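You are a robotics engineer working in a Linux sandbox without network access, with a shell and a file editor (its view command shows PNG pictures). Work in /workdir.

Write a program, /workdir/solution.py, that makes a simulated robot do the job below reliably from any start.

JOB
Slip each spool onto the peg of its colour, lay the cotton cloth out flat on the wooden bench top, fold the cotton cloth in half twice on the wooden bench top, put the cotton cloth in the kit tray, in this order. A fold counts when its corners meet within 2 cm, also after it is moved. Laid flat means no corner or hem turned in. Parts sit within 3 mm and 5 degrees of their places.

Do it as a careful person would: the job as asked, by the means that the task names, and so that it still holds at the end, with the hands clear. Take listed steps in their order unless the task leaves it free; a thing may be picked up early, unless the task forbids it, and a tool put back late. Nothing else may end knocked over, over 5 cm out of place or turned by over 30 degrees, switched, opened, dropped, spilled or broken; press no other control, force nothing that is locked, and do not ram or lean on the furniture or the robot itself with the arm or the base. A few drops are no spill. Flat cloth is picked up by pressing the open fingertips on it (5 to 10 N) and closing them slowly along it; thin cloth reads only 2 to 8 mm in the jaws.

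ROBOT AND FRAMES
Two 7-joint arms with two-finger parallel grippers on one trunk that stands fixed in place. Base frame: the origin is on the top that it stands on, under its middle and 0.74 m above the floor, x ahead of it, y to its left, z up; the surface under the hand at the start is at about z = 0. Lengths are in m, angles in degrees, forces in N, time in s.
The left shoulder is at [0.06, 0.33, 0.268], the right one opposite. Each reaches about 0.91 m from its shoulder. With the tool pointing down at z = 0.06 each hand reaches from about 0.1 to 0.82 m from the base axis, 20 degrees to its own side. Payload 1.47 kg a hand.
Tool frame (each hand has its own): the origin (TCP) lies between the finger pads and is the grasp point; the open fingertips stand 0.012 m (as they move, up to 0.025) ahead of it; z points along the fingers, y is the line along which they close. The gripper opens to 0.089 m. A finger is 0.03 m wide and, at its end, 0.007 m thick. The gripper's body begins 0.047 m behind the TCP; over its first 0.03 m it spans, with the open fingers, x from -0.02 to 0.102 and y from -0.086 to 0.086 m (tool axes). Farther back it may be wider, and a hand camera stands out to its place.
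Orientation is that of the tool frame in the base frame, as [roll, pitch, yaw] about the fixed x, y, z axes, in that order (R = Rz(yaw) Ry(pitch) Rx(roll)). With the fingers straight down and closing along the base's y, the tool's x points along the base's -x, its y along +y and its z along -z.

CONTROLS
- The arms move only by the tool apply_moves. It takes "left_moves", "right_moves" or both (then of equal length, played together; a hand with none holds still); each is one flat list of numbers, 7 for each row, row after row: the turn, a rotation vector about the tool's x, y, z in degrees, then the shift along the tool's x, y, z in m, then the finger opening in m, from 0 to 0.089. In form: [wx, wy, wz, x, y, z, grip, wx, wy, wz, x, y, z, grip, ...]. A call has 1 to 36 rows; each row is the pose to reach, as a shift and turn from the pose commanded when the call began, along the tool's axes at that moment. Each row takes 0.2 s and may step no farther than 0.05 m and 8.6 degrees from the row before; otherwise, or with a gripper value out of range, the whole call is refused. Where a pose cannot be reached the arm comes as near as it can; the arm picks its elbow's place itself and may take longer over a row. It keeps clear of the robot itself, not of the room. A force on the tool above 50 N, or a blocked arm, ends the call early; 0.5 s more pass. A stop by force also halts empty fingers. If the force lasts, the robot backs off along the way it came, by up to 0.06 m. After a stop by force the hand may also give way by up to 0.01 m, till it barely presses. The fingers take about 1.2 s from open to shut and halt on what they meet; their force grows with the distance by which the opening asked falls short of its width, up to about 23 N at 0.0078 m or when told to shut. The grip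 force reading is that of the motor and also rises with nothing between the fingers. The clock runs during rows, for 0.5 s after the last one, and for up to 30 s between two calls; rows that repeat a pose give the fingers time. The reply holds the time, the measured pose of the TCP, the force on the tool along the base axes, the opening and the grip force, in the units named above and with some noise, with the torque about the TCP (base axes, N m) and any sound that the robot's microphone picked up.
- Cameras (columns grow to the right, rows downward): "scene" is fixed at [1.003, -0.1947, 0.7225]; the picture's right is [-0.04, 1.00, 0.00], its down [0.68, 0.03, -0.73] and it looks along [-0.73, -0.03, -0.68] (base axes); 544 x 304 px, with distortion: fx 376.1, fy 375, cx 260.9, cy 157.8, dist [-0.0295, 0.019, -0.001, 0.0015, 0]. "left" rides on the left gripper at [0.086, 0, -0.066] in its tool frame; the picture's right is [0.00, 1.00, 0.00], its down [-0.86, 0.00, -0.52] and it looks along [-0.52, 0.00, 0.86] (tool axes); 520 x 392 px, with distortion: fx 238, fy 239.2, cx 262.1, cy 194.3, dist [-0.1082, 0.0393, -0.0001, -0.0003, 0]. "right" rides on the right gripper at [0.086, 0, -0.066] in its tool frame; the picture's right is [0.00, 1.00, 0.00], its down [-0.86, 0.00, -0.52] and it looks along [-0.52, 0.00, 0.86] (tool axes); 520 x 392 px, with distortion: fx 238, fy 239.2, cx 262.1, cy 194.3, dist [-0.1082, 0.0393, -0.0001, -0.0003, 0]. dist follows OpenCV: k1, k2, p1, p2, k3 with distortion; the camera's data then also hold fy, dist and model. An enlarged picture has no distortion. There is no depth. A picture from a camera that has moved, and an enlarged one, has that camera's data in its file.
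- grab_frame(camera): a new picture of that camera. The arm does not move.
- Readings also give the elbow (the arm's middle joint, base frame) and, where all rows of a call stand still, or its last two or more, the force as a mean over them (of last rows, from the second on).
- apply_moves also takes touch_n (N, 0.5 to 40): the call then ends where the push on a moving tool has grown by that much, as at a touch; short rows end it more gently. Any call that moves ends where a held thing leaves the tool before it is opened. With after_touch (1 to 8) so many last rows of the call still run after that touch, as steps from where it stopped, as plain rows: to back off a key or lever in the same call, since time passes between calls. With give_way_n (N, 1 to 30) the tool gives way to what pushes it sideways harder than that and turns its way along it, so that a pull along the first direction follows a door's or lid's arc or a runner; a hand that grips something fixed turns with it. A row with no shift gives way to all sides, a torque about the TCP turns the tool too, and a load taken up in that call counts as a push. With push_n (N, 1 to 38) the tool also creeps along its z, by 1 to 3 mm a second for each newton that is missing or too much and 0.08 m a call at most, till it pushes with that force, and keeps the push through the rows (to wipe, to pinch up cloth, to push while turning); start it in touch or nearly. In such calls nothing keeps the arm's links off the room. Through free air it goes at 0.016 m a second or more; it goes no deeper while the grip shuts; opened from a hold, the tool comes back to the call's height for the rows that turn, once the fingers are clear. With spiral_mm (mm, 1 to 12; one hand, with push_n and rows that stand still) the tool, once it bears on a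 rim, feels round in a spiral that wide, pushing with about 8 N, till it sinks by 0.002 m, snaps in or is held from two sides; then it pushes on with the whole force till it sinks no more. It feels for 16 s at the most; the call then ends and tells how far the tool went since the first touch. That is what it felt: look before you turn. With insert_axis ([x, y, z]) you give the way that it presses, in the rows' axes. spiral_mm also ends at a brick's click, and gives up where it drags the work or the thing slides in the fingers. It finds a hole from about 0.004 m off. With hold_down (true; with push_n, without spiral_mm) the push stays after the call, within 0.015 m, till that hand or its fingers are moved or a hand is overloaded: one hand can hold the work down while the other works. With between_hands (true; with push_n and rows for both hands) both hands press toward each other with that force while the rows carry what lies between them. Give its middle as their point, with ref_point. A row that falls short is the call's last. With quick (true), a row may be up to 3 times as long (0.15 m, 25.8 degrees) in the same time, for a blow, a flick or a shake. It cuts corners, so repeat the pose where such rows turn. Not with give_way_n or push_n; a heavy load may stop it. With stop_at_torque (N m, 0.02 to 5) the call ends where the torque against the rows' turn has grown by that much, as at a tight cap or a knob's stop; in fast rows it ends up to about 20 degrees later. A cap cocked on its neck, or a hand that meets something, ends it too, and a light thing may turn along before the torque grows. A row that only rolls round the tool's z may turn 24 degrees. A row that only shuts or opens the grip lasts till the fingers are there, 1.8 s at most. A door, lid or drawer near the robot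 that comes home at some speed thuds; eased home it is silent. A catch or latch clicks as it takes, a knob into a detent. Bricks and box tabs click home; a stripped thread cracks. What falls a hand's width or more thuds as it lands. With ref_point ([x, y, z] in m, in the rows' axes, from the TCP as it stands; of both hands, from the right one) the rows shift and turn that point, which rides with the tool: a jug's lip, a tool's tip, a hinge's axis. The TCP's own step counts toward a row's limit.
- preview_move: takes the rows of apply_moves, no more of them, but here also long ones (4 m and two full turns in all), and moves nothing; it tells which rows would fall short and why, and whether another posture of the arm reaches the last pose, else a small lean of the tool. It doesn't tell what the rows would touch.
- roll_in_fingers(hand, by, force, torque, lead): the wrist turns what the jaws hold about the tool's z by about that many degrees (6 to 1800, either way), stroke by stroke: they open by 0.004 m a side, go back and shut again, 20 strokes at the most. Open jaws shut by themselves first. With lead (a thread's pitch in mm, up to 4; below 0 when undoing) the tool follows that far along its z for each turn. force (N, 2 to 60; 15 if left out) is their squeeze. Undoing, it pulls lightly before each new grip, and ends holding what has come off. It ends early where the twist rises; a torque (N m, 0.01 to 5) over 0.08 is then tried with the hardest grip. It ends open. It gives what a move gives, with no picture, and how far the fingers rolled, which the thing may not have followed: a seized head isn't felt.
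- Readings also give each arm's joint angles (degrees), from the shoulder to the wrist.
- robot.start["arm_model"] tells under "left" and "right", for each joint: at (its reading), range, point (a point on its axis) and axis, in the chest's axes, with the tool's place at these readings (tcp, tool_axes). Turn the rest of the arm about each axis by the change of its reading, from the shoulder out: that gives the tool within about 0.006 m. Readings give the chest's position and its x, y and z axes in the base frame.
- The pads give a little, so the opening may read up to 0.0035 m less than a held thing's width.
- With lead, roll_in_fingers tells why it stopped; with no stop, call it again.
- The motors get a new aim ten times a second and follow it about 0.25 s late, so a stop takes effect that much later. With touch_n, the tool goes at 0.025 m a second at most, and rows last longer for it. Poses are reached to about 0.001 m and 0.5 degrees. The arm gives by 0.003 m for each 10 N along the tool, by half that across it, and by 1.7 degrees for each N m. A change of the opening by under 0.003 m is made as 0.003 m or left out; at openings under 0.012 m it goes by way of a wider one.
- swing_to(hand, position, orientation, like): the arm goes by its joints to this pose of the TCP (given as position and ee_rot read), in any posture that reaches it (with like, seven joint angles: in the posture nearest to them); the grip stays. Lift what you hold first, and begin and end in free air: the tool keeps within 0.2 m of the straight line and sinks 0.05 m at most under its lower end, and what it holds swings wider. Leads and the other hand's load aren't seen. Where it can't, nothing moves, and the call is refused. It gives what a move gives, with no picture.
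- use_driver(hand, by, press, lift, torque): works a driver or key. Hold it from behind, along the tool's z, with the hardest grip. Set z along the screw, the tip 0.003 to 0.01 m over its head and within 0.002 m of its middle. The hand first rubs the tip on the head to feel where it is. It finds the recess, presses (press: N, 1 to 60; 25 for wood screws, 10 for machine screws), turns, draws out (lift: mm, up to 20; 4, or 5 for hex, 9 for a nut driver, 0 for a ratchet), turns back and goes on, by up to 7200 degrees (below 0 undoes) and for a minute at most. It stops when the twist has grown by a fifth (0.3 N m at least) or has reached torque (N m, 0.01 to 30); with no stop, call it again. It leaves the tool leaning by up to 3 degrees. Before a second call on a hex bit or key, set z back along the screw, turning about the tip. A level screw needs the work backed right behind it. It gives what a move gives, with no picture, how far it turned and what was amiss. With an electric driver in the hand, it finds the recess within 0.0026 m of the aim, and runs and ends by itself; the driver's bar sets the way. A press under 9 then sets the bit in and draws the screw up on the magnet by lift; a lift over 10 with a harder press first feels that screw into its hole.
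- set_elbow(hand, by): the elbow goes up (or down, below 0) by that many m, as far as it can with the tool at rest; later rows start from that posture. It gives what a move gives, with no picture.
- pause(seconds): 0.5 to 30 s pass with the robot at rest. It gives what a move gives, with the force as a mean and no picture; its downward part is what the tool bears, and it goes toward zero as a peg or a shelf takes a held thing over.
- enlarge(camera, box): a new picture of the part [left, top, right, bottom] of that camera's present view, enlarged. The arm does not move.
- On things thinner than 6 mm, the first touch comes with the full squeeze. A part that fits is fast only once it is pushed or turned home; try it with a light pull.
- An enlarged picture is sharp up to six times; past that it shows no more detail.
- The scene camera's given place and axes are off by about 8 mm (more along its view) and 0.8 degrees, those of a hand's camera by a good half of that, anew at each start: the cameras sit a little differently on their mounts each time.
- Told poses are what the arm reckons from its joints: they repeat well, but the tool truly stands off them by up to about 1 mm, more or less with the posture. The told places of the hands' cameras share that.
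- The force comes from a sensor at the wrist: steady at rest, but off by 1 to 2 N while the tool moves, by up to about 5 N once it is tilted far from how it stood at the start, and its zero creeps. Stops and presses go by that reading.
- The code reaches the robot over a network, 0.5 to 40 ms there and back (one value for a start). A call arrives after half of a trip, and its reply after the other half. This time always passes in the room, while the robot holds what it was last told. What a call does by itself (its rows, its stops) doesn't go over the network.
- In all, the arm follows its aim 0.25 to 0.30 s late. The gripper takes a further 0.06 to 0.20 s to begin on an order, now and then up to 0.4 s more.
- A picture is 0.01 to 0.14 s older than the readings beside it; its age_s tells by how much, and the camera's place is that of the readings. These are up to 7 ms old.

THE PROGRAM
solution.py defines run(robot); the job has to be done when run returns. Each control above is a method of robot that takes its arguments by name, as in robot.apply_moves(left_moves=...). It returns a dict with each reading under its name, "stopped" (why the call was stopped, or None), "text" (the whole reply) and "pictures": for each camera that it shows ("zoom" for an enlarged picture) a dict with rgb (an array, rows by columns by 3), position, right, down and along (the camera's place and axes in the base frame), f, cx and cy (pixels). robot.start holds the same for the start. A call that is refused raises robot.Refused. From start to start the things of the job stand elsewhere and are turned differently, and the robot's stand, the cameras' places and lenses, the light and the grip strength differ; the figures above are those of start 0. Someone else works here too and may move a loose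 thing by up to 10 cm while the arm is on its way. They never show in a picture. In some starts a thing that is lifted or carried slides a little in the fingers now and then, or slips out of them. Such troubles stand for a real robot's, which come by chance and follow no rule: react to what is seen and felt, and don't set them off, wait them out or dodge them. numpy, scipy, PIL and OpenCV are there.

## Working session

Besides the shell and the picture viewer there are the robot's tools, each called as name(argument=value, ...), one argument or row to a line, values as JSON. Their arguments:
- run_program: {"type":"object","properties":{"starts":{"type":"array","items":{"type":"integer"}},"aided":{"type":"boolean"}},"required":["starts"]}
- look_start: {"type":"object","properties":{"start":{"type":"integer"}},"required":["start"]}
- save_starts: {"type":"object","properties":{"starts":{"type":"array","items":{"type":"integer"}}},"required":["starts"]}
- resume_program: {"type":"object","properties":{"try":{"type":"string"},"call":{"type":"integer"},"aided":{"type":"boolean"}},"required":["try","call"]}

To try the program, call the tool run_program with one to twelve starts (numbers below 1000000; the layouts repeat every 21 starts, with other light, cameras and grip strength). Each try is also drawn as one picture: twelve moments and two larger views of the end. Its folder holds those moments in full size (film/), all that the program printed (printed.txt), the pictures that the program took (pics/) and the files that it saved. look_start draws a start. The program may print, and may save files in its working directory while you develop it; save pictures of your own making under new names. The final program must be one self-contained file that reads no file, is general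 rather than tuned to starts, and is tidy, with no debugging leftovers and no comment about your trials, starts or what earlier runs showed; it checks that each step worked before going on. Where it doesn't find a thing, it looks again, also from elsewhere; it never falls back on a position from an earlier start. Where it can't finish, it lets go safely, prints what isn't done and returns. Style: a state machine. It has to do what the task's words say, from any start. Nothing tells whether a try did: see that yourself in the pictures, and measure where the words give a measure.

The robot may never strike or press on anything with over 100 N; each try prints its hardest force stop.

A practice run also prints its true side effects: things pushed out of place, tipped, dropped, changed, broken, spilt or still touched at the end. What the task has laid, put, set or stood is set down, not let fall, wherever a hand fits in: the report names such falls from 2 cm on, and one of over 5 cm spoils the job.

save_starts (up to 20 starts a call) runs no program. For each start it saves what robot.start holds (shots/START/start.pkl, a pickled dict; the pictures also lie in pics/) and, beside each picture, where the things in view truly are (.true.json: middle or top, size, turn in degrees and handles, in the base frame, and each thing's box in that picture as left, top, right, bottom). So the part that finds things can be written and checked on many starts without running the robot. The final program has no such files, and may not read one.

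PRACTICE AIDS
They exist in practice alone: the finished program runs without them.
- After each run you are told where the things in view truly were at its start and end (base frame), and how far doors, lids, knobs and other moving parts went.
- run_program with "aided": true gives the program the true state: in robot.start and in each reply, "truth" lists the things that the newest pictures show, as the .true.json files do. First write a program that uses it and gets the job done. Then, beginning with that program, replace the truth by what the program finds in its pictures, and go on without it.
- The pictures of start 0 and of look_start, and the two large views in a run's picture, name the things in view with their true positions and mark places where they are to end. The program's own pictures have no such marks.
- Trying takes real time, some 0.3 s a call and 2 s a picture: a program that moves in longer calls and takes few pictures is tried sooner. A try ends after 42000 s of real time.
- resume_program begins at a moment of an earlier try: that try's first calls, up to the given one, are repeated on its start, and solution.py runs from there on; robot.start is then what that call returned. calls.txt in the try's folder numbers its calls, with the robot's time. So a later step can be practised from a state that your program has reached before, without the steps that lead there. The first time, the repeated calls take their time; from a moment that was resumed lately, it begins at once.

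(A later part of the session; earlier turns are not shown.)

```bash
cd /workdir && awk '/STATE fold_once/{f=1} f' runs/045_start152/log.txt | cut -c1-250 | head -70
```

```text
STATE fold_once t 536.7 real 1149
  [272] t=540.8 r swing p=[0.4296, -0.1926, 0.1602] o=[-90, 0, 0] F=[-0.3, -0.1, 1.0] w=0.0888 gf=0.1 j=[21, -9, 0, 139, 0, 50, -70]  
  [273] t=542.8 l swing p=[0.4265, 0.1285, 0.1601] o=[90, 0, 0] F=[-0.1, 0.2, 0.2] w=0.0883 gf=0.0 j=[24, -5, 4, 134, 0, 51, -61]  
  [274] t=543.8 l p=[0.4257, 0.1289, 0.0979] o=[90, 0, 0] F=[-0.2, 0.1, 0.3] w=0.0448 gf=0.1 j=[24, 2, 4, 138, 0, 39, -61]  
  [274] t=543.8 r p=[0.4292, -0.1934, 0.0988] o=[-90, 0, 0] F=[-0.2, -0.5, 1.0] w=0.0443 gf=0.0 j=[21, -2, 0, 143, 0, 39, -70]  
  [275] t=545.0 l p=[0.4272, 0.129, 0.032] o=[91, 0, 0] F=[0.3, -0.2, 0.5] w=0.0448 gf=0.1 j=[28, 12, 1, 140, -1, 28, -60]  
  [275] t=545.0 r p=[0.4293, -0.1928, 0.0314] o=[-89, 0, 0] F=[-0.3, -0.3, 1.0] w=0.0443 gf=0.0 j=[20, 9, 0, 145, 0, 27, -70]  
  [276] t=551.6 l p=[0.4283, 0.1279, 0.0261] o=[91, 0, 0] F=[-1.0, 0.0, 8.1] w=0.0024 gf=8.2 j=[27, 13, 1, 140, -1, 27, -60] push_n=7 
  [276] t=551.6 r p=[0.4309, -0.1926, 0.0261] o=[-89, 0, 0] F=[0.4, -0.1, 6.7] w=0.0024 gf=7.6 j=[20, 10, 0, 145, 0, 25, -70] push_n=7 
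  [277] t=552.5 l p=[0.4269, 0.1286, 0.0365] o=[90, 0, 0] F=[-0.1, 0.1, 0.2] w=0.0024 gf=8.7 j=[27, 11, 2, 140, -1, 29, -60]  
  [277] t=552.5 r p=[0.429, -0.1931, 0.0368] o=[-89, 0, 0] F=[-0.2, -0.5, 0.9] w=0.0024 gf=7.6 j=[20, 8, 0, 145, 0, 27, -70]  
PINCH ({'left': ([426, 129], 91, [-0.0, 0.0]), 'right': ([429, -193], 271, [0.0, -0.0])}, [(0.0024, 8.7), (0.0024, 7.6)])
  [278] t=558.2 l p=[0.2712, -0.2167, 0.2097] o=[-180, 0, 0] F=[-0.1, 0.2, 0.1] w=0.0024 gf=8.7 j=[46, 26, 29, 89, -13, 69, 77]  
  [278] t=558.2 r p=[0.5903, -0.2169, 0.209] o=[0, 0, 0] F=[-0.3, -0.1, 0.6] w=0.0024 gf=7.3 j=[12, 15, 0, 102, 0, 64, -168]  
  [279] t=563.0 l p=[0.2694, 0.0187, 0.0279] o=[180, 0, -10] F=[0.0, -0.2, 0.2] w=0.0024 gf=9.5 j=[29, 5, 27, 155, 17, 13, 39]  
  [279] t=563.0 r p=[0.5887, 0.0187, 0.0282] o=[0, 0, -10] F=[-0.2, -0.4, 0.9] w=0.0024 gf=7.9 j=[35, 50, 2, 76, -11, 61, -138]  
  [280] t=565.5 l p=[0.2694, 0.0543, 0.1202] o=[-180, 0, 0] F=[-0.4, 0.2, 0.1] w=0.0205 gf=0.0 j=[24, -16, 29, 151, 11, 44, 44]  
  [280] t=565.5 r p=[0.5888, 0.0533, 0.1198] o=[0, 0, 0] F=[-0.1, -0.3, 0.8] w=0.0205 gf=0.2 j=[32, 43, 5, 74, -4, 64, -142]  
FIRST [430, -60]
STATE inspect t 565.5 real 1226
  [281] t=566.4 r p=[0.5886, 0.0531, 0.16] o=[0, 0, 0] F=[-0.5, -0.7, 0.5] w=0.0205 gf=0.1 j=[32, 41, 6, 70, -4, 69, -142]  
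  [282] t=567.1 l p=[0.2689, 0.054, 0.1595] o=[180, 0, 0] F=[0.0, 0.3, 0.6] w=0.0205 gf=0.0 j=[25, -21, 27, 148, 12, 52, 43]  
  [283] t=569.6 l swing p=[0.4785, 0.3654, 0.2703] o=[-175, 0, 0] F=[0.1, 0.7, 0.5] w=0.0205 gf=0.1 j=[-4, -11, -1, 122, 0, 69, 0]  
  [284] t=574.0 r swing p=[0.3999, -0.0582, 0.446] o=[180, 13, 0] F=[0.1, -0.1, 1.1] w=0.0205 gf=0.0 j=[39, -13, 4, 98, -8, 86, 43]  
  [285] t=576.1 l p=[0.4783, 0.3681, 0.2691] o=[-175, 0, 0] F=[-0.2, 0.2, 0.1] w=0.0888 gf=0.0 j=[-4, -11, -1, 122, 0, 69, 0]  
  [285] t=576.1 r p=[0.3991, -0.0592, 0.4461] o=[-180, 13, 0] F=[0.0, -0.2, 1.0] w=0.0888 gf=0.1 j=[39, -13, 4, 98, -8, 86, 42]  
SEEN inspect1 area 0.497 cut 0 ('corners', [[607, -148], [604, 30], [252, 30], [252, -146]], 'sides', [355, 178, 353, 176], 'gaps', [5, 1, 1, 3]) -> bring_out
TRUE inspect1 call 287 [[252, -147, 1], [603, -146, 10], [609, -143, 5], [286, -111, 1]] open 0.5 top 0.01 spread [50, 357]
STATE bring_out t 576.1 real 1234
  [288] t=579.0 r p=[0.5407, -0.0594, 0.0871] o=[-180, 0, 0] F=[-0.6, -0.4, 1.2] w=0.0888 gf=0.0 j=[34, 25, -5, 108, 3, 47, 28]  
  [289] t=580.2 r p=[0.5409, -0.059, 0.0238] o=[-179, 0, 0] F=[0.0, -0.2, 1.0] w=0.0888 gf=0.0 j=[33, 32, -4, 109, 3, 39, 26]  
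  [290] t=583.6 r p=[0.5798, -0.0586, 0.014] o=[-180, 0, 0] F=[-1.4, -0.5, 4.4] w=0.0888 gf=0.9 j=[31, 39, -4, 100, 4, 42, 25] push_n=5 
  [291] t=584.8 r p=[0.579, -0.0599, 0.1066] o=[-180, 0, 0] F=[-0.4, -0.4, 0.6] w=0.0888 gf=0.1 j=[31, 29, -4, 98, 3, 53, 26]  
STATE inspect t 584.8 real 1246
  [292] t=588.0 r p=[0.4052, -0.0575, 0.4412] o=[180, 17, 0] F=[0.1, -0.4, 0.8] w=0.0888 gf=0.0 j=[40, -15, 4, 102, -10, 81, 44]  
SEEN inspect1 area 0.498 cut 0 ('corners', [[624, -146], [622, 31], [264, 26], [269, -149]], 'sides', [355, 177, 358, 175], 'gaps', [2, 2, 2, 2]) -> bring_out
TRUE inspect1 call 294 [[269, -151, 1], [621, -145, 10], [626, -143, 5], [301, -113, 1]] open 0.5 top 0.01 spread [50, 357]
STATE bring_out t 588.0 real 1249
  [295] t=590.9 r p=[0.5579, -0.0595, 0.0863] o=[-180, 0, 0] F=[-0.4, -0.5, 0.8] w=0.0888 gf=0.1 j=[32, 28, -4, 104, 2, 49, 27]  
  [296] t=592.9 r p=[0.5575, -0.0579, 0.0255] o=[-179, 0, 0] F=[-0.1, -0.4, 1.0] w=0.0888 gf=0.1 j=[32, 34, -3, 105, 3, 41, 26]  
  [297] t=595.7 r p=[0.5787, -0.0582, 0.0143] o=[180, 0, 0] F=[-0.2, -0.3, 1.9] w=0.0888 gf=0.4 j=[31, 38, -4, 100, 3, 42, 26] push_n=5 
  [298] t=596.9 r p=[0.5788, -0.059, 0.1087] o=[-180, 0, 0] F=[-0.1, -0.4, 0.6] w=0.0888 gf=0.0 j=[31, 29, -4, 98, 2, 53, 26]  
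STATE inspect t 596.9 real 1259
  [299] t=599.3 r p=[0.4034, -0.0575, 0.4412] o=[180, 17, 0] F=[-0.1, -0.2, 0.5] w=0.0888 gf=0.1 j=[39, -15, 5, 102, -10, 81, 44]  
SEEN inspect1 area 0.498 cut 0 ('corners', [[625, -147], [623, 31], [265, 27], [270, -148]], 'sides', [355, 178, 357, 175], 'gaps', [3, 2, 2, 2]) -> bring_out
TRUE inspect1 call 301 [[269, -151, 1], [621, -145, 10], [626, -143, 5], [301, -113, 1]] open 0.5 top 0.01 spread [50, 357]
STATE bring_out t 599.3 real 1262
  [302] t=602.4 r p=[0.5599, -0.0577, 0.0869] o=[-180, 0, 0] F=[-0.2, -0.2, 0.8] w=0.0888 gf=0.1 j=[32, 28, -4, 103, 3, 48, 26]  
  [303] t=603.6 r p=[0.5591, -0.0584, 0.025] o=[-180, 0, 0] F=[0.1, -0.4, 1.2] w=0.0888 gf=0.1 j=[32, 35, -3, 104, 3, 41, 26]  
  [304] t=606.4 r p=[0.5794, -0.0582, 0.0141] o=[180, 0, 0] F=[0.0, -0.1, 2.9] w=0.0888 gf=0.6 j=[31, 39, -4, 100, 3, 42, 26] push_n=5 
  [305] t=607.6 r p=[0.5783, -0.0589, 0.1088] o=[180, 0, 0] F=[-0.3, -0.2, 0.5] w=0.0888 gf=0.1 j=[31, 29, -4, 98, 2, 53, 26]  
STATE inspect t 607.6 real 1272
  [306] t=609.8 r p=[0.4021, -0.0575, 0.4409] o=[180, 17, 0] F=[0.0, -0.3, 0.7] w=0.0888 gf=0.1 j=[39, -16, 5, 102, -11, 81, 44]  
SEEN inspect1 area 0.499 cut 0 ('corners', [[624, -147], [623, 31], [265, 27], [269, -148]], 'sides', [355, 178, 358, 175], 'gaps', [3, 2, 2, 2]) -> bring_out
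TRUE inspect1 call 308 [[269, -151, 1], [621, -145, 10], [626, -143, 5], [301, -113, 1]] open 0.5 top 0.01 spread [50, 357]
STATE bring_out t 609.8 real 1275
  [309] t=613.0 r p=[0.5594, -0.0576, 0.0867] o=[-180, 0, 0] F=[-0.2, -0.5, 0.9] w=0.0888 gf=0.0 j=[32, 28, -4, 103, 3, 49, 26]  
  [310] t=614.1 r p=[0.5593, -0.0586, 0.0248] o=[-180, 0, 0] F=[-0.1, -0.4, 1.2] w=0.0888 gf=0.1 j=[32, 35, -4, 104, 3, 41, 26]  
  [311] t=616.9 r p=[0.5795, -0.0585, 0.0142] o=[-180, 0, 0] F=[0.2, -0.7, 2.3] w=0.0888 gf=0.1 j=[31, 39, -4, 100, 3, 42, 25] push_n=5 
  [312] t=618.1 r p=[0.5792, -0.0588, 0.1096] o=[-180, 0, 0] F=[-0.5, -0.4, 1.0] w=0.0888 gf=0.0 j=[31, 29, -4, 98, 2, 53, 26]  
STATE inspect t 618.1 real 1284
  [313] t=620.3 r p=[0.4028, -0.0578, 0.44] o=[-180, 17, 0] F=[0.6, -0.3, 0.9] w=0.0888 gf=0.1 j=[40, -16, 4, 103, -11, 81, 44]  
SEEN inspect1 area 0.499 cut 0 ('corners', [[625, -147], [623, 31], [266, 26], [270, -149]], 'sides', [355, 178, 357, 175], 'gaps', [3, 2, 2, 2]) -> bring_out
TRUE inspect1 call 315 [[269, -151, 1], [621, -145, 10], [625, -143, 5], [301, -113, 1]] open 0.5 top 0.01 spread [50, 356]
STATE bring_out t 620.3 real 1287
  [316] t=623.4 r p=[0.5582, -0.0586, 0.0865] o=[-179, 0, 0] F=[-0.2, -0.6, 0.8] w=0.0888 gf=0.2 j=[33, 28, -5, 103, 3, 49, 26]  
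  [317] t=624.5 r p=[0.5599, -0.0578, 0.0249] o=[-180, 0, 0] F=[-0.1, -0.4, 1.2] w=0.0888 gf=0.0 j=[32, 35, -4, 104, 3, 41, 26]  
  [318] t=627.4 r p=[0.5805, -0.058, 0.0141] o=[180, 0, 0] F=[-0.3, -0.3, 2.6] w=0.0888 gf=0.1 j=[31, 39, -4, 99, 4, 42, 25] push_n=5 
  [319] t=628.5 r p=[0.5791, -0.059, 0.109] o=[-180, 0, 0] F=[-0.1, -0.4, 0.9] w=0.0888 gf=0.1 j=[31, 29, -4, 97, 3, 54, 26]  
STATE inspect t 628.5 real 1297
```

```bash
cd /workdir && grep -E "^(SEEN|TRUE inspect|STROKE|FRONT|SURVEY|STATE (smooth|spread|haul))" runs/045_start171/log.txt | cut -c1-230 | sed -n 1,2p;  grep -E "^(SEEN|TRUE inspect|STROKE|FRONT)" runs/045_start171/log.txt | cut -c1-230 | sed -n 18,90p
```

```text
SURVEY front 621 right -515 tray [350, 320] cloth [309, -359] {'left': ([-2, 2, 7], [0.24, 0.06, -0.06]), 'right': ([-2, -2, 0], [0.37, -0.51, 0.09])}
FRONT 0.6195
SEEN inspect0 area 0.946 cut 0 ('corners', [[603, -299], [603, 63], [252, 66], [259, -263]], 'sides', [347, 363, 352, 328], 'gaps', [12, 6, 3, 1]) -> spread
TRUE inspect0 call 213 [[603, -290, 1], [605, 59, 3], [252, 65, 1], [251, -264, 1]] open 0.96 top 0.018 spread [349, 499]
SEEN inspect0 area 0.749 cut 0 ('corners', [[623, -267], [624, 69], [357, 75], [333, -270]], 'sides', [290, 336, 267, 346], 'gaps', [2, 2, 16, 11]) -> haul
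TRUE inspect0 call 231 [[343, -270, 1], [635, -265, -65], [632, 83, -65], [380, 57, 1]] open 0.79 top 0.017 spread [299, 461]
SEEN inspect0 area 0.947 cut 0 ('corners', [[606, -253], [590, 94], [248, 68], [246, -271]], 'sides', [360, 348, 343, 339], 'gaps', [4, 7, 15, 8]) -> spread
TRUE inspect0 call 244 [[253, -273, 1], [604, -254, 4], [586, 95, 1], [276, 57, 1]] open 0.96 top 0.018 spread [331, 496]
SEEN inspect0 area 0.756 cut 0 ('corners', [[626, -258], [627, 91], [366, 120], [344, -233]], 'sides', [284, 349, 262, 353], 'gaps', [4, 2, 7, 4]) -> haul
TRUE inspect0 call 262 [[368, 116, 1], [346, -233, 4], [631, -257, -71], [614, 67, -76]] open 0.8 top 0.008 spread [296, 462]
SEEN inspect0 area 0.955 cut 0 ('corners', [[594, -242], [598, 104], [249, 119], [252, -235]], 'sides', [342, 345, 349, 354], 'gaps', [3, 6, 5, 0]) -> smooth
TRUE inspect0 call 275 [[250, 115, 1], [252, -237, 8], [607, -237, 7], [604, 99, 1]] open 0.97 top 0.017 spread [352, 501]
STROKE (True, {'left': [249, 119], 'right': [594, -242]}, 'pull', 0, '')
STROKE (True, {'left': [598, 104], 'right': [252, -235]}, 'pull', 12, '')
SEEN inspect0 area 0.965 cut 0 ('corners', [[588, -246], [604, 103], [254, 117], [247, -239]], 'sides', [342, 349, 350, 356], 'gaps', [1, 4, 5, 0]) -> spread
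TRUE inspect0 call 292 [[255, 113, 1], [247, -242, 6], [604, -243, 7], [610, 100, 1]] open 0.99 top 0.017 spread [355, 499]
SEEN inspect0 area 0.759 cut 0 ('corners', [[623, -240], [624, 87], [340, 84], [346, -265]], 'sides', [278, 327, 284, 349], 'gaps', [1, 1, 1, 1]) -> haul
TRUE inspect0 call 310 [[627, 84, -67], [341, 84, 6], [351, -272, 11], [615, -251, -66]] open 0.79 top 0.017 spread [295, 457]
SEEN inspect0 area 0.954 cut 0 ('corners', [[598, -261], [607, 80], [252, 86], [249, -255]], 'sides', [349, 341, 355, 341], 'gaps', [1, 6, 1, 1]) -> smooth
TRUE inspect0 call 323 [[606, 79, 1], [252, 86, 6], [253, -270, 9], [600, -266, 1]] open 0.97 top 0.017 spread [347, 496]
STROKE (True, {'left': [607, 80], 'right': [249, -255]}, 'pull', 0, '')
STROKE (True, {'left': [252, 86], 'right': [598, -261]}, 'pull', 2, '')
SEEN inspect0 area 0.954 cut 0 ('corners', [[598, -261], [607, 80], [252, 86], [249, -256]], 'sides', [348, 342, 355, 342], 'gaps', [1, 6, 1, 2]) -> spread
TRUE inspect0 call 344 [[606, 79, 1], [253, 86, 6], [253, -271, 8], [600, -266, 1]] open 0.97 top 0.017 spread [347, 497]
SEEN inspect0 area 0.737 cut 0 ('corners', [[627, -264], [622, 82], [353, 85], [357, -259]], 'sides', [269, 346, 269, 344], 'gaps', [1, 1, 4, 0]) -> haul
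TRUE inspect0 call 362 [[629, -262, -69], [632, 77, -70], [341, 80, 1], [356, -263, 1]] open 0.79 top 0.017 spread [300, 453]
SEEN inspect0 area 0.959 cut 0 ('corners', [[604, -278], [605, 79], [260, 85], [256, -258]], 'sides', [349, 357, 346, 343], 'gaps', [7, 4, 3, 1]) -> smooth
TRUE inspect0 call 375 [[603, -273, 1], [608, 77, 3], [251, 81, 1], [251, -262, 1]] open 0.98 top 0.017 spread [350, 499]
STROKE (True, {'left': [260, 85], 'right': [604, -278]}, 'pull', 0, '')
STROKE (True, {'left': [605, 79], 'right': [256, -258]}, 'pull', 12, '')
SEEN inspect0 area 0.95 cut 0 ('corners', [[600, -273], [613, 83], [268, 86], [257, -256]], 'sides', [343, 357, 344, 342], 'gaps', [4, 2, 3, 1]) -> spread
TRUE inspect0 call 392 [[601, -272, 1], [615, 83, 3], [258, 83, 2], [252, -259, 1]] open 0.97 top 0.017 spread [349, 499]
SEEN inspect0 area 0.753 cut 0 ('corners', [[623, -259], [624, 68], [351, 93], [337, -258]], 'sides', [286, 327, 274, 351], 'gaps', [2, 3, 17, 6]) -> haul
TRUE inspect0 call 410 [[341, -258, 1], [631, -259, -70], [630, 88, -62], [372, 75, 1]] open 0.8 top 0.017 spread [299, 455]
SEEN inspect0 area 0.956 cut 0 ('corners', [[607, -255], [598, 89], [252, 86], [250, -259]], 'sides', [357, 344, 346, 345], 'gaps', [3, 6, 10, 3]) -> smooth
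TRUE inspect0 call 423 [[252, -260, 2], [609, -254, 2], [593, 97, 1], [271, 75, 1]] open 0.97 top 0.017 spread [336, 494]
STROKE (True, {'left': [252, 86], 'right': [607, -255]}, 'pull', 0, '')
STROKE (True, {'left': [598, 89], 'right': [250, -259]}, 'pull', 2, '')
SEEN inspect0 area 0.957 cut 0 ('corners', [[607, -254], [599, 90], [253, 86], [251, -259]], 'sides', [356, 345, 346, 345], 'gaps', [3, 6, 10, 3]) -> spread
TRUE inspect0 call 440 [[252, -262, 2], [609, -254, 2], [593, 97, 1], [272, 75, 1]] open 0.97 top 0.017 spread [338, 495]
SEEN inspect0 area 0.789 cut 0 ('corners', [[622, -264], [625, 84], [342, 96], [339, -258]], 'sides', [283, 348, 284, 354], 'gaps', [2, 0, 3, 3]) -> haul
TRUE inspect0 call 458 [[344, 95, 3], [342, -262, 1], [638, -259, -68], [611, 69, -59]] open 0.84 top 0.006 spread [304, 466]
SEEN inspect0 area 0.959 cut 0 ('corners', [[594, -262], [602, 83], [250, 95], [252, -259]], 'sides', [342, 345, 351, 354], 'gaps', [3, 5, 2, 1]) -> smooth
TRUE inspect0 call 471 [[251, 94, 4], [252, -263, 1], [606, -256, 6], [607, 81, 1]] open 0.98 top 0.016 spread [354, 499]
STROKE (True, {'left': [250, 95], 'right': [594, -262]}, 'pull', 0, '')
STROKE (True, {'left': [602, 83], 'right': [252, -259]}, 'pull', 6, '')
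SEEN inspect0 area 0.964 cut 0 ('corners', [[592, -265], [604, 84], [253, 96], [251, -258]], 'sides', [340, 350, 352, 354], 'gaps', [3, 4, 3, 1]) -> spread
TRUE inspect0 call 488 [[253, 93, 3], [252, -263, 1], [604, -260, 6], [610, 81, 1]] open 0.99 top 0.016 spread [352, 498]
SEEN inspect0 area 0.76 cut 0 ('corners', [[624, -251], [627, 78], [345, 81], [345, -272]], 'sides', [279, 329, 282, 353], 'gaps', [4, 2, 2, 6]) -> haul
TRUE inspect0 call 506 [[633, 72, -71], [345, 80, 1], [352, -275, 4], [615, -266, -61]] open 0.8 top 0.016 spread [297, 453]
SEEN inspect0 area 0.963 cut 0 ('corners', [[596, -275], [608, 74], [253, 82], [247, -259]], 'sides', [349, 349, 356, 341], 'gaps', [3, 6, 2, 1]) -> smooth
TRUE inspect0 call 519 [[608, 71, 1], [251, 81, 1], [251, -274, 5], [595, -281, 1]] open 0.97 top 0.017 spread [352, 499]
STROKE (True, {'left': [253, 82], 'right': [596, -275]}, 'pull', 0, '')
STROKE (True, {'left': [608, 74], 'right': [247, -259]}, 'pull', 5, '')
SEEN inspect0 area 0.958 cut 0 ('corners', [[596, -274], [609, 75], [255, 79], [248, -260]], 'sides', [349, 348, 354, 340], 'gaps', [3, 4, 1, 1]) -> spread
TRUE inspect0 call 536 [[610, 73, 1], [253, 79, 1], [252, -275, 5], [595, -281, 1]] open 0.97 top 0.017 spread [354, 499]
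SEEN inspect0 area 0.735 cut 0 ('corners', [[627, -266], [622, 79], [356, 81], [357, -265]], 'sides', [270, 345, 267, 346], 'gaps', [4, 1, 2, 1]) -> haul
TRUE inspect0 call 554 [[630, -263, -73], [627, 71, -68], [343, 75, 6], [355, -267, 1]] open 0.77 top 0.017 spread [294, 450]
SEEN inspect0 area 0.958 cut 0 ('corners', [[607, -277], [602, 79], [261, 81], [256, -264]], 'sides', [351, 356, 341, 346], 'gaps', [6, 7, 2, 2]) -> smooth
TRUE inspect0 call 567 [[604, -276, 1], [605, 73, 1], [251, 76, 2], [251, -266, 1]] open 0.97 top 0.016 spread [349, 499]
STROKE (True, {'left': [261, 81], 'right': [607, -277]}, 'pull', 0, '')
STROKE (True, {'left': [602, 79], 'right': [256, -264]}, 'pull', 9, '')
SEEN inspect0 area 0.959 cut 0 ('corners', [[602, -279], [607, 80], [265, 83], [257, -263]], 'sides', [346, 358, 343, 346], 'gaps', [5, 4, 3, 2]) -> spread
TRUE inspect0 call 584 [[601, -276, 1], [610, 77, 1], [255, 77, 3], [248, -263, 1]] open 0.98 top 0.016 spread [353, 497]
SEEN inspect0 area 0.76 cut 0 ('corners', [[623, -255], [624, 77], [339, 73], [347, -274]], 'sides', [277, 332, 285, 347], 'gaps', [0, 1, 4, 3]) -> haul
TRUE inspect0 call 598 [[624, 76, -69], [342, 73, 2], [352, -281, 6], [618, -265, -66]] open 0.8 top 0.016 spread [291, 455]
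SEEN inspect0 area 0.96 cut 0 ('corners', [[601, -273], [605, 75], [249, 74], [252, -264]], 'sides', [349, 349, 356, 338], 'gaps', [5, 5, 3, 1]) -> spread
TRUE inspect0 call 611 [[606, 73, 1], [251, 74, 1], [257, -281, 5], [598, -278, 1]] open 0.97 top 0.017 spread [351, 497]
SEEN inspect0 area 0.751 cut 0 ('corners', [[623, -271], [624, 77], [358, 87], [342, -257]], 'sides', [281, 348, 266, 344], 'gaps', [4, 2, 2, 4]) -> haul
TRUE inspect0 call 629 [[620, -267, -62], [627, 69, -69], [344, 82, 5], [341, -257, 1]] open 0.79 top 0.017 spread [293, 450]
SEEN inspect0 area 0.953 cut 0 ('corners', [[616, -261], [603, 92], [261, 87], [269, -259]], 'sides', [348, 354, 342, 346], 'gaps', [8, 6, 2, 4]) -> smooth
TRUE inspect0 call 642 [[615, -256, 1], [606, 89, 1], [252, 81, 5], [263, -258, 1]] open 0.98 top 0.017 spread [345, 495]
STROKE (True, {'left': [261, 87], 'right': [616, -261]}, 'pull', 0, '')
STROKE (True, {'left': [603, 92], 'right': [269, -259]}, 'pull', 11, '')
SEEN inspect0 area 0.958 cut 0 ('corners', [[613, -262], [609, 95], [266, 89], [266, -257]], 'sides', [347, 357, 343, 346], 'gaps', [6, 3, 3, 2]) -> spread
```

```bash
cd /workdir/dev && cat top.py; HALF=0.21 python3 top.py 045 4 0.9 171:212 171:243 171:274 171:291 171:322 171:374 171:470 171:535
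```

```text
# top.py RUN cols scale start:call ...   rectified top views (x up, y left) with true corners
from vis import *
run,cols,sc=sys.argv[1],int(sys.argv[2]),float(sys.argv[3]); ims=[]; half=float(os.environ.get('HALF',0.23))
for a in sys.argv[4:]:
    s,k=a.split(':'); f=glob.glob(f'/workdir/runs/{run}_start{s}/k{int(k):03d}_*.pkl')[0]; v=load(f)
    c=[t for t in v.truth if 'own_corners' in t][0]; C=np.array(c['own_corners']); mid=(C[:,:2].min(0)+C[:,:2].max(0))/2 if c['lies_open']>0.7 else np.array(c['centre'][:2])
    ch=Chart(mid,half,half/230,-90); im=show(v.sample(ch.points,0.003)[0])[::-1].copy()
    for i,p in enumerate(C):
        q=ch.pixel(p[:2]); q=(int(q[0]),int(im.shape[0]-1-q[1])); cv2.circle(im,q,3,(255,0,0),-1); cv2.putText(im,f'{i} z{round(p[2]*1000)}',(q[0]-14,q[1]-6),0,0.42,(200,0,0),1)
    cv2.putText(im,f"{a} open {c['lies_open']} top {c['top_z']}",(3,13),0,0.5,(0,0,0),1); ims.append(im)
montage(ims,cols,sc)
```

```bash
cd /workdir && for d in runs/045_start* runs/044_start*; do echo -n "$(basename $d) "; awk '/^STATE/{s=$2} s=="bring_out" && /push_n/{match($0,/p=\[[^]]*\]/); p=substr($0,RSTART,RLENGTH); match($0,/F=\[[^]]*\]/); f=substr($0,RSTART,RLENGTH); split(p,a,", "); split(f,b,", "); printf "%s/%s ", a[3], b[3]}' $d/log.txt | tr -d ']'; echo; done
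```

```text
045_start148 0.0141/4.9 0.0146/4.6 
045_start149 0.014/5.0 0.0148/4.9 
045_start151 0.0141/4.4 0.015/4.9 
045_start152 0.014/4.4 0.0143/1.9 0.0141/2.9 0.0142/2.3 0.0141/2.6 0.014/3.1 0.0141/4.3 0.0139/4.5 0.0141/3.8 0.0138/3.9 0.0141/3.6 0.014/3.9 0.0138/5.6 0.0139/5.6 0.014/4.3 0.014/4.8 0.0137/5.8 0.0141/4.4 0.0141/4.2 0.0142/4.4 0.0151/4.8 0.0151/3.7 0.0152/4.2 0.015/4.6 
045_start153 0.0137/5.9 0.0147/5.8 
045_start154 0.0137/4.6 0.0147/4.9 
045_start159 0.0141/5.0 0.0146/5.2 
045_start161 0.0136/6.1 0.0143/5.5 
045_start166 0.0142/5.3 0.0152/4.4 
045_start168 0.0134/6.0 0.0142/5.9 
045_start171 
045_start314 0.0134/5.6 0.0142/5.3 
044_start101 0.0138/4.9 0.0146/5.3 
044_start134 0.0137/5.1 0.0146/5.2 
044_start135 0.0141/6.0 0.0153/4.5 
044_start136 0.0137/5.9 0.0145/5.3 
044_start137 0.0134/4.6 0.0143/4.4 
044_start139 0.014/4.7 0.0144/5.7 
044_start141 0.0137/5.9 0.0144/4.8 
044_start142 0.0142/4.8 0.0152/5.0 
044_start143 0.0138/5.0 0.0144/5.0 
044_start144 0.0138/5.2 0.0146/5.1 
044_start147 0.0118/3.8 0.013/4.3 
044_start63 0.0143/4.3 0.0151/5.2 
```

View /workdir/dev/v.png

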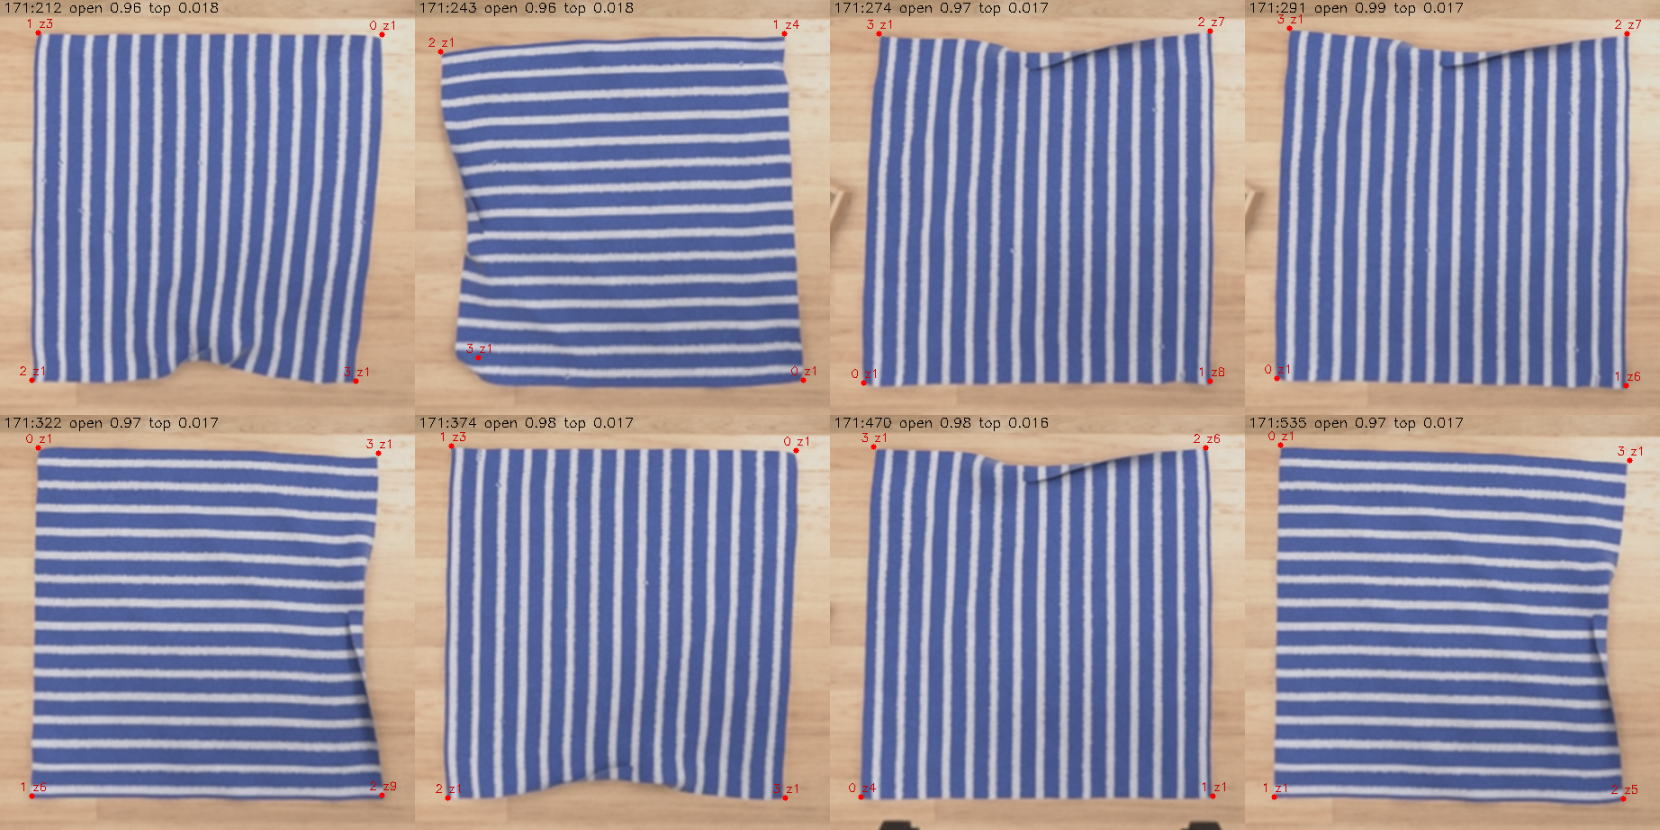

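```bash
cd /workdir && awk '/STATE fold_once/{f=1} f' runs/045_start152/log.txt | grep -E "^(STATE (bring|fold|turn|haul|spread|smooth)|TRUE inspect|SEEN)|push_n" | cut -c1-175 | sed -n 8,150p | grep -v "^SEEN" | head -120
```

```text
TRUE inspect1 call 294 [[269, -151, 1], [621, -145, 10], [626, -143, 5], [301, -113, 1]] open 0.5 top 0.01 spread [50, 357]
STATE bring_out t 588.0 real 1249
  [297] t=595.7 r p=[0.5787, -0.0582, 0.0143] o=[180, 0, 0] F=[-0.2, -0.3, 1.9] w=0.0888 gf=0.4 j=[31, 38, -4, 100, 3, 42, 26] push_n=5 
TRUE inspect1 call 301 [[269, -151, 1], [621, -145, 10], [626, -143, 5], [301, -113, 1]] open 0.5 top 0.01 spread [50, 357]
STATE bring_out t 599.3 real 1262
  [304] t=606.4 r p=[0.5794, -0.0582, 0.0141] o=[180, 0, 0] F=[0.0, -0.1, 2.9] w=0.0888 gf=0.6 j=[31, 39, -4, 100, 3, 42, 26] push_n=5 
TRUE inspect1 call 308 [[269, -151, 1], [621, -145, 10], [626, -143, 5], [301, -113, 1]] open 0.5 top 0.01 spread [50, 357]
STATE bring_out t 609.8 real 1275
  [311] t=616.9 r p=[0.5795, -0.0585, 0.0142] o=[-180, 0, 0] F=[0.2, -0.7, 2.3] w=0.0888 gf=0.1 j=[31, 39, -4, 100, 3, 42, 25] push_n=5 
TRUE inspect1 call 315 [[269, -151, 1], [621, -145, 10], [625, -143, 5], [301, -113, 1]] open 0.5 top 0.01 spread [50, 356]
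STATE bring_out t 620.3 real 1287
  [318] t=627.4 r p=[0.5805, -0.058, 0.0141] o=[180, 0, 0] F=[-0.3, -0.3, 2.6] w=0.0888 gf=0.1 j=[31, 39, -4, 99, 4, 42, 25] push_n=5 
TRUE inspect1 call 322 [[269, -151, 1], [621, -145, 10], [625, -143, 5], [301, -113, 1]] open 0.5 top 0.01 spread [50, 356]
STATE bring_out t 630.7 real 1299
  [325] t=637.9 r p=[0.5803, -0.0582, 0.014] o=[-180, 0, 0] F=[-0.5, -0.3, 3.1] w=0.0888 gf=0.6 j=[31, 39, -4, 99, 3, 42, 25] push_n=5 
TRUE inspect1 call 329 [[269, -151, 1], [620, -146, 10], [625, -143, 5], [301, -113, 1]] open 0.5 top 0.01 spread [50, 356]
STATE bring_out t 641.2 real 1311
  [332] t=648.2 r p=[0.5789, -0.059, 0.0141] o=[180, 0, 0] F=[-1.4, -0.8, 4.3] w=0.0888 gf=1.1 j=[30, 39, -3, 100, 4, 42, 25] push_n=5 
TRUE inspect1 call 336 [[276, -150, 1], [626, -146, 9], [632, -144, 5], [308, -113, 1]] open 0.5 top 0.009 spread [49, 356]
STATE bring_out t 651.8 real 1325
  [339] t=658.7 r p=[0.579, -0.0595, 0.0139] o=[-180, 0, 0] F=[-1.6, -0.7, 4.5] w=0.0888 gf=1.0 j=[30, 38, -3, 100, 3, 42, 26] push_n=5 
TRUE inspect1 call 343 [[279, -150, 1], [630, -146, 9], [636, -144, 4], [311, -113, 1]] open 0.5 top 0.009 spread [49, 357]
STATE bring_out t 662.3 real 1336
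  [346] t=669.4 r p=[0.5804, -0.0579, 0.0141] o=[-180, 0, 0] F=[-0.8, -0.6, 3.8] w=0.0888 gf=0.7 j=[30, 39, -3, 100, 3, 42, 26] push_n=5 
TRUE inspect1 call 350 [[279, -150, 1], [630, -146, 9], [636, -143, 4], [311, -113, 1]] open 0.5 top 0.009 spread [49, 357]
STATE bring_out t 673.0 real 1347
  [353] t=680.0 r p=[0.5801, -0.0589, 0.0138] o=[-180, 0, 0] F=[-0.3, 0.1, 3.9] w=0.0888 gf=0.3 j=[30, 39, -3, 100, 3, 42, 25] push_n=5 
TRUE inspect1 call 357 [[279, -150, 1], [629, -147, 9], [636, -144, 4], [311, -113, 1]] open 0.5 top 0.009 spread [49, 357]
STATE bring_out t 683.6 real 1361
  [360] t=690.6 r p=[0.5799, -0.0588, 0.0141] o=[-180, 0, 0] F=[-1.0, -0.7, 3.6] w=0.0888 gf=1.0 j=[30, 39, -3, 99, 3, 42, 26] push_n=5 
TRUE inspect1 call 364 [[279, -150, 1], [630, -147, 9], [636, -144, 4], [311, -113, 1]] open 0.5 top 0.009 spread [49, 357]
STATE bring_out t 694.2 real 1374
  [367] t=701.3 r p=[0.5799, -0.0586, 0.014] o=[-180, 0, 0] F=[-0.8, -0.1, 3.9] w=0.0888 gf=0.3 j=[30, 39, -3, 99, 3, 42, 25] push_n=5 
TRUE inspect1 call 371 [[280, -150, 1], [631, -146, 9], [638, -144, 4], [313, -113, 1]] open 0.49 top 0.009 spread [50, 358]
STATE bring_out t 704.9 real 1387
  [374] t=711.9 r p=[0.5798, -0.0594, 0.0138] o=[180, 0, 0] F=[-1.7, -0.8, 5.6] w=0.0888 gf=0.3 j=[30, 39, -3, 100, 3, 42, 26] push_n=5 
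TRUE inspect1 call 378 [[283, -150, 1], [634, -146, 9], [640, -144, 3], [315, -113, 1]] open 0.5 top 0.009 spread [49, 357]
STATE bring_out t 715.6 real 1399
  [381] t=722.6 r p=[0.5799, -0.0594, 0.0139] o=[-180, 0, 0] F=[-1.6, -0.4, 5.6] w=0.0888 gf=0.5 j=[30, 38, -3, 100, 3, 41, 26] push_n=5 
TRUE inspect1 call 385 [[288, -149, 1], [639, -146, 8], [643, -144, -6], [320, -112, 1]] open 0.5 top 0.008 spread [49, 355]
STATE fold_twice t 726.2 real 1411
TRUE inspect2 call 404 [[299, -151, 1], [298, -148, 1], [297, -146, 3], [332, -114, 1]] open 0.25 top 0.014 spread [3, 50]
STATE turn_round t 765.5 real 1476
  [407] t=778.3 r p=[0.4658, -0.0606, 0.0153] o=[-133, 0, 0] F=[0.2, -0.3, 5.0] w=0.0891 gf=0.1 j=[4, 28, 29, 124, -23, 34, 3] push_n=5 
  [408] t=782.6 r p=[0.523, -0.0591, 0.0154] o=[-76, 0, 0] F=[-1.4, 0.0, 4.4] w=0.0888 gf=0.0 j=[-3, 38, 36, 111, -32, 42, -52] push_n=5 
TRUE inspect2 call 413 [[649, -35, -9], [645, -37, -6], [635, -6, -2], [607, -56, 1]] open 0.27 top 0.021 spread [33, 57]
STATE haul t 788.4 real 1533
  [418] t=803.1 l p=[0.3117, -0.0204, 0.0279] o=[82, 0, 0] F=[0.9, -0.1, 4.3] w=0.0116 gf=0.1 j=[49, 14, 5, 137, -3, 28, -42] push_n=5 
TRUE inspect0 call 425 [[453, -25, 1], [449, -27, 2], [435, 2, 1], [410, -49, 1]] open 0.28 top 0.021 spread [32, 57]
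STATE spread t 812.5 real 1576
  [431] t=833.8 l p=[0.2503, -0.1126, 0.0296] o=[137, 0, -1] F=[1.1, -0.6, 7.5] w=0.0067 gf=15.2 j=[65, 21, 2, 127, -1, 32, 25] push_n=7 
  [431] t=833.8 r p=[0.3887, -0.1561, 0.0301] o=[161, -11, 4] F=[-1.6, 1.6, 6.9] w=0.0024 gf=21.6 j=[23, 10, 1, 142, 13, 38, 33] push_n=7 
TRUE inspect0 call 447 [[419, -71, 1], [490, -149, 9], [490, -136, 1], [403, 21, 1]] open 0.25 top 0.042 spread [93, 191]
STATE spread t 863.2 real 1729
  [452] t=875.2 l p=[0.4257, -0.0005, 0.027] o=[-53, 0, 0] F=[-1.1, 1.6, 8.2] w=0.0019 gf=22.1 j=[42, 23, 0, 124, 0, 33, 170] push_n=7 
  [452] t=875.2 r p=[0.5222, -0.1235, 0.0281] o=[127, 0, 0] F=[-1.2, 0.6, 7.8] w=0.0124 gf=21.5 j=[23, 25, 1, 121, 0, 34, 77] push_n=7 
TRUE inspect0 call 468 [[353, -11, 15], [462, -242, 9], [449, -103, 1], [510, 107, 10]] open 0.4 top 0.042 spread [140, 352]
STATE spread t 918.8 real 1889
  [473] t=935.7 l p=[0.3886, -0.0012, 0.026] o=[126, 0, 0] F=[0.2, 0.6, 6.0] w=0.0032 gf=2.8 j=[44, 20, 1, 130, -1, 31, -8] push_n=7 
  [473] t=935.7 r p=[0.4924, -0.2279, 0.026] o=[-87, 0, 0] F=[-0.9, -0.6, 6.7] w=0.0027 gf=3.1 j=[20, 16, -7, 134, 3, 29, -82] push_n=7 
TRUE inspect0 call 489 [[640, 113, -73], [633, -226, -69], [353, -210, 5], [357, 123, 1]] open 0.78 top 0.017 spread [293, 450]
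STATE haul t 969.4 real 2009
  [494] t=981.5 l p=[0.2888, 0.0784, 0.0264] o=[143, 0, 0] F=[1.5, 0.8, 5.2] w=0.0119 gf=0.0 j=[40, 2, 8, 156, -1, 22, 12] push_n=5 
  [494] t=981.5 r p=[0.2927, -0.171, 0.0265] o=[-154, 0, 0] F=[0.9, 0.0, 5.2] w=0.0119 gf=0.0 j=[30, -8, 5, 167, 1, 21, 8] push_n=5 
TRUE inspect0 call 502 [[609, 125, 2], [604, -221, 1], [254, -212, 4], [257, 128, 1]] open 0.97 top 0.013 spread [346, 492]
STATE smooth t 991.3 real 2033
  [507] t=1000.7 l p=[0.2593, 0.1236, 0.0256] o=[135, 0, 0] F=[-0.7, 1.3, 4.9] w=0.0 gf=17.3 j=[44, -7, 2, 166, 2, 21, -1] push_n=5 
  [507] t=1000.7 r p=[0.596, -0.2202, 0.0257] o=[134, 0, 0] F=[-1.3, -0.2, 5.1] w=0.0 gf=16.7 j=[12, 31, -1, 110, 1, 39, 57] push_n=5 
  [511] t=1010.0 l p=[0.6058, 0.1228, 0.0256] o=[-137, 0, 0] F=[-1.3, 0.1, 5.8] w=0.0 gf=17.9 j=[26, 37, -6, 100, 5, 42, 61] push_n=5 
  [511] t=1010.0 r p=[0.2487, -0.2118, 0.0294] o=[-137, -18, -17] F=[-0.9, 0.1, 4.3] w=0.0 gf=16.0 j=[22, -3, 13, 158, -4, 49, -5] push_n=5 
TRUE inspect0 call 519 [[614, 130, 2], [601, -222, 1], [248, -217, 5], [259, 134, 1]] open 1.0 top 0.01 spread [352, 504]
STATE fold_once t 1019.7 real 2064
  [524] t=1034.6 l p=[0.4353, 0.1141, 0.0262] o=[88, 0, 0] F=[-1.3, 0.8, 7.1] w=0.0024 gf=7.8 j=[18, 15, 11, 137, -6, 28, -58] push_n=7 
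  [524] t=1034.6 r p=[0.425, -0.2035, 0.0262] o=[-92, 1, 0] F=[-0.3, -0.3, 6.8] w=0.0019 gf=22.2 j=[21, 8, -2, 147, 1, 24, -70] push_n=7 
TRUE inspect1 call 535 [[250, -145, 1], [604, -142, 4], [609, -145, 7], [257, -143, 2]] open 0.5 top 0.012 spread [7, 359]
STATE bring_out t 1058.6 real 2142
  [538] t=1066.9 r p=[0.5796, -0.0584, 0.014] o=[-180, 0, 0] F=[-1.6, 0.2, 4.3] w=0.0888 gf=0.7 j=[31, 39, -4, 100, 4, 42, 25] push_n=5 
TRUE inspect1 call 542 [[267, -148, 1], [621, -140, 5], [626, -144, 7], [273, -146, 2]] open 0.51 top 0.012 spread [7, 359]
STATE bring_out t 1071.5 real 2156
  [545] t=1080.0 r p=[0.5792, -0.0563, 0.014] o=[-180, 0, 0] F=[-1.9, -0.4, 4.8] w=0.0888 gf=0.5 j=[31, 39, -4, 99, 3, 42, 25] push_n=5 
TRUE inspect1 call 549 [[270, -147, 1], [625, -141, 5], [629, -144, 7], [276, -145, 2]] open 0.51 top 0.012 spread [6, 359]
STATE bring_out t 1084.4 real 2171
  [552] t=1092.9 r p=[0.5803, -0.0567, 0.0137] o=[180, 0, 0] F=[-2.1, 0.1, 5.8] w=0.0888 gf=0.6 j=[31, 39, -4, 99, 3, 42, 26] push_n=5 
TRUE inspect1 call 556 [[272, -147, 1], [626, -141, 5], [631, -144, 7], [278, -145, 2]] open 0.51 top 0.012 spread [6, 359]
STATE bring_out t 1096.6 real 2186
  [559] t=1105.2 r p=[0.5803, -0.0568, 0.0141] o=[180, 0, 0] F=[-1.5, -0.2, 4.4] w=0.0888 gf=0.5 j=[30, 39, -3, 99, 3, 42, 26] push_n=5 
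TRUE inspect1 call 563 [[278, -146, 1], [633, -141, 5], [637, -144, 7], [284, -144, 2]] open 0.51 top 0.012 spread [6, 359]
STATE bring_out t 1109.6 real 2201
  [566] t=1118.1 r p=[0.5796, -0.0562, 0.0141] o=[180, 0, 0] F=[-2.0, -0.3, 4.2] w=0.0888 gf=0.7 j=[31, 39, -3, 99, 3, 42, 26] push_n=5 
TRUE inspect1 call 570 [[280, -146, 1], [634, -141, 4], [639, -144, 7], [286, -144, 2]] open 0.52 top 0.012 spread [7, 359]
STATE bring_out t 1121.7 real 2214
  [573] t=1128.7 r p=[0.5789, -0.0566, 0.0142] o=[180, 0, 0] F=[-2.0, -0.4, 4.4] w=0.0888 gf=0.8 j=[30, 39, -3, 100, 3, 42, 26] push_n=5 
TRUE inspect1 call 577 [[281, -146, 1], [635, -140, 4], [640, -143, 6], [287, -144, 2]] open 0.52 top 0.012 spread [6, 359]
STATE fold_twice t 1132.1 real 2227
TRUE inspect2 call 596 [[281, -146, 1], [288, -142, 5], [281, -144, 2], [283, -144, 2]] open 0.25 top 0.016 spread [2, 9]
STATE turn_round t 1171.5 real 2297
  [599] t=1184.3 r p=[0.4652, -0.0599, 0.015] o=[-139, 0, 0] F=[-0.6, 0.2, 5.8] w=0.0891 gf=0.3 j=[5, 27, 28, 124, -23, 33, 9] push_n=5 
  [600] t=1188.8 r p=[0.5239, -0.0597, 0.0147] o=[-77, 0, 0] F=[-2.5, 0.2, 6.0] w=0.0891 gf=0.3 j=[-4, 38, 36, 111, -33, 42, -51] push_n=5 
TRUE inspect2 call 605 [[649, -27, -8], [633, -21, 5], [644, -27, 3], [649, -28, -2]] open 0.27 top 0.021 spread [7, 21]
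STATE bring_out t 1193.8 real 2347
  [608] t=1200.1 r p=[0.5826, -0.0853, 0.0151] o=[180, 0, 0] F=[-1.4, -0.4, 4.8] w=0.0888 gf=0.1 j=[23, 37, 3, 102, -3, 41, 27] push_n=5 
TRUE inspect2 call 612 [[650, -19, -11], [635, -12, 3], [647, -18, 0], [650, -20, -4]] open 0.26 top 0.02 spread [7, 22]
STATE bring_out t 1203.0 real 2360
  [615] t=1209.1 r p=[0.5831, -0.0853, 0.0151] o=[-180, 0, 0] F=[-1.6, 0.6, 3.7] w=0.0888 gf=0.7 j=[21, 37, 5, 102, -5, 41, 28] push_n=5 
TRUE inspect2 call 619 [[650, -18, -11], [636, -12, 3], [647, -18, 0], [651, -20, -4]] open 0.27 top 0.02 spread [7, 21]
STATE bring_out t 1212.9 real 2373
  [622] t=1219.7 r p=[0.5827, -0.0856, 0.0152] o=[180, 0, 0] F=[-1.8, -0.3, 4.2] w=0.0888 gf=0.4 j=[19, 37, 7, 102, -7, 41, 30] push_n=5 
TRUE inspect2 call 626 [[651, -17, -11], [636, -11, 2], [647, -17, 0], [651, -19, -4]] open 0.26 top 0.02 spread [7, 21]
STATE bring_out t 1223.3 real 2387
```

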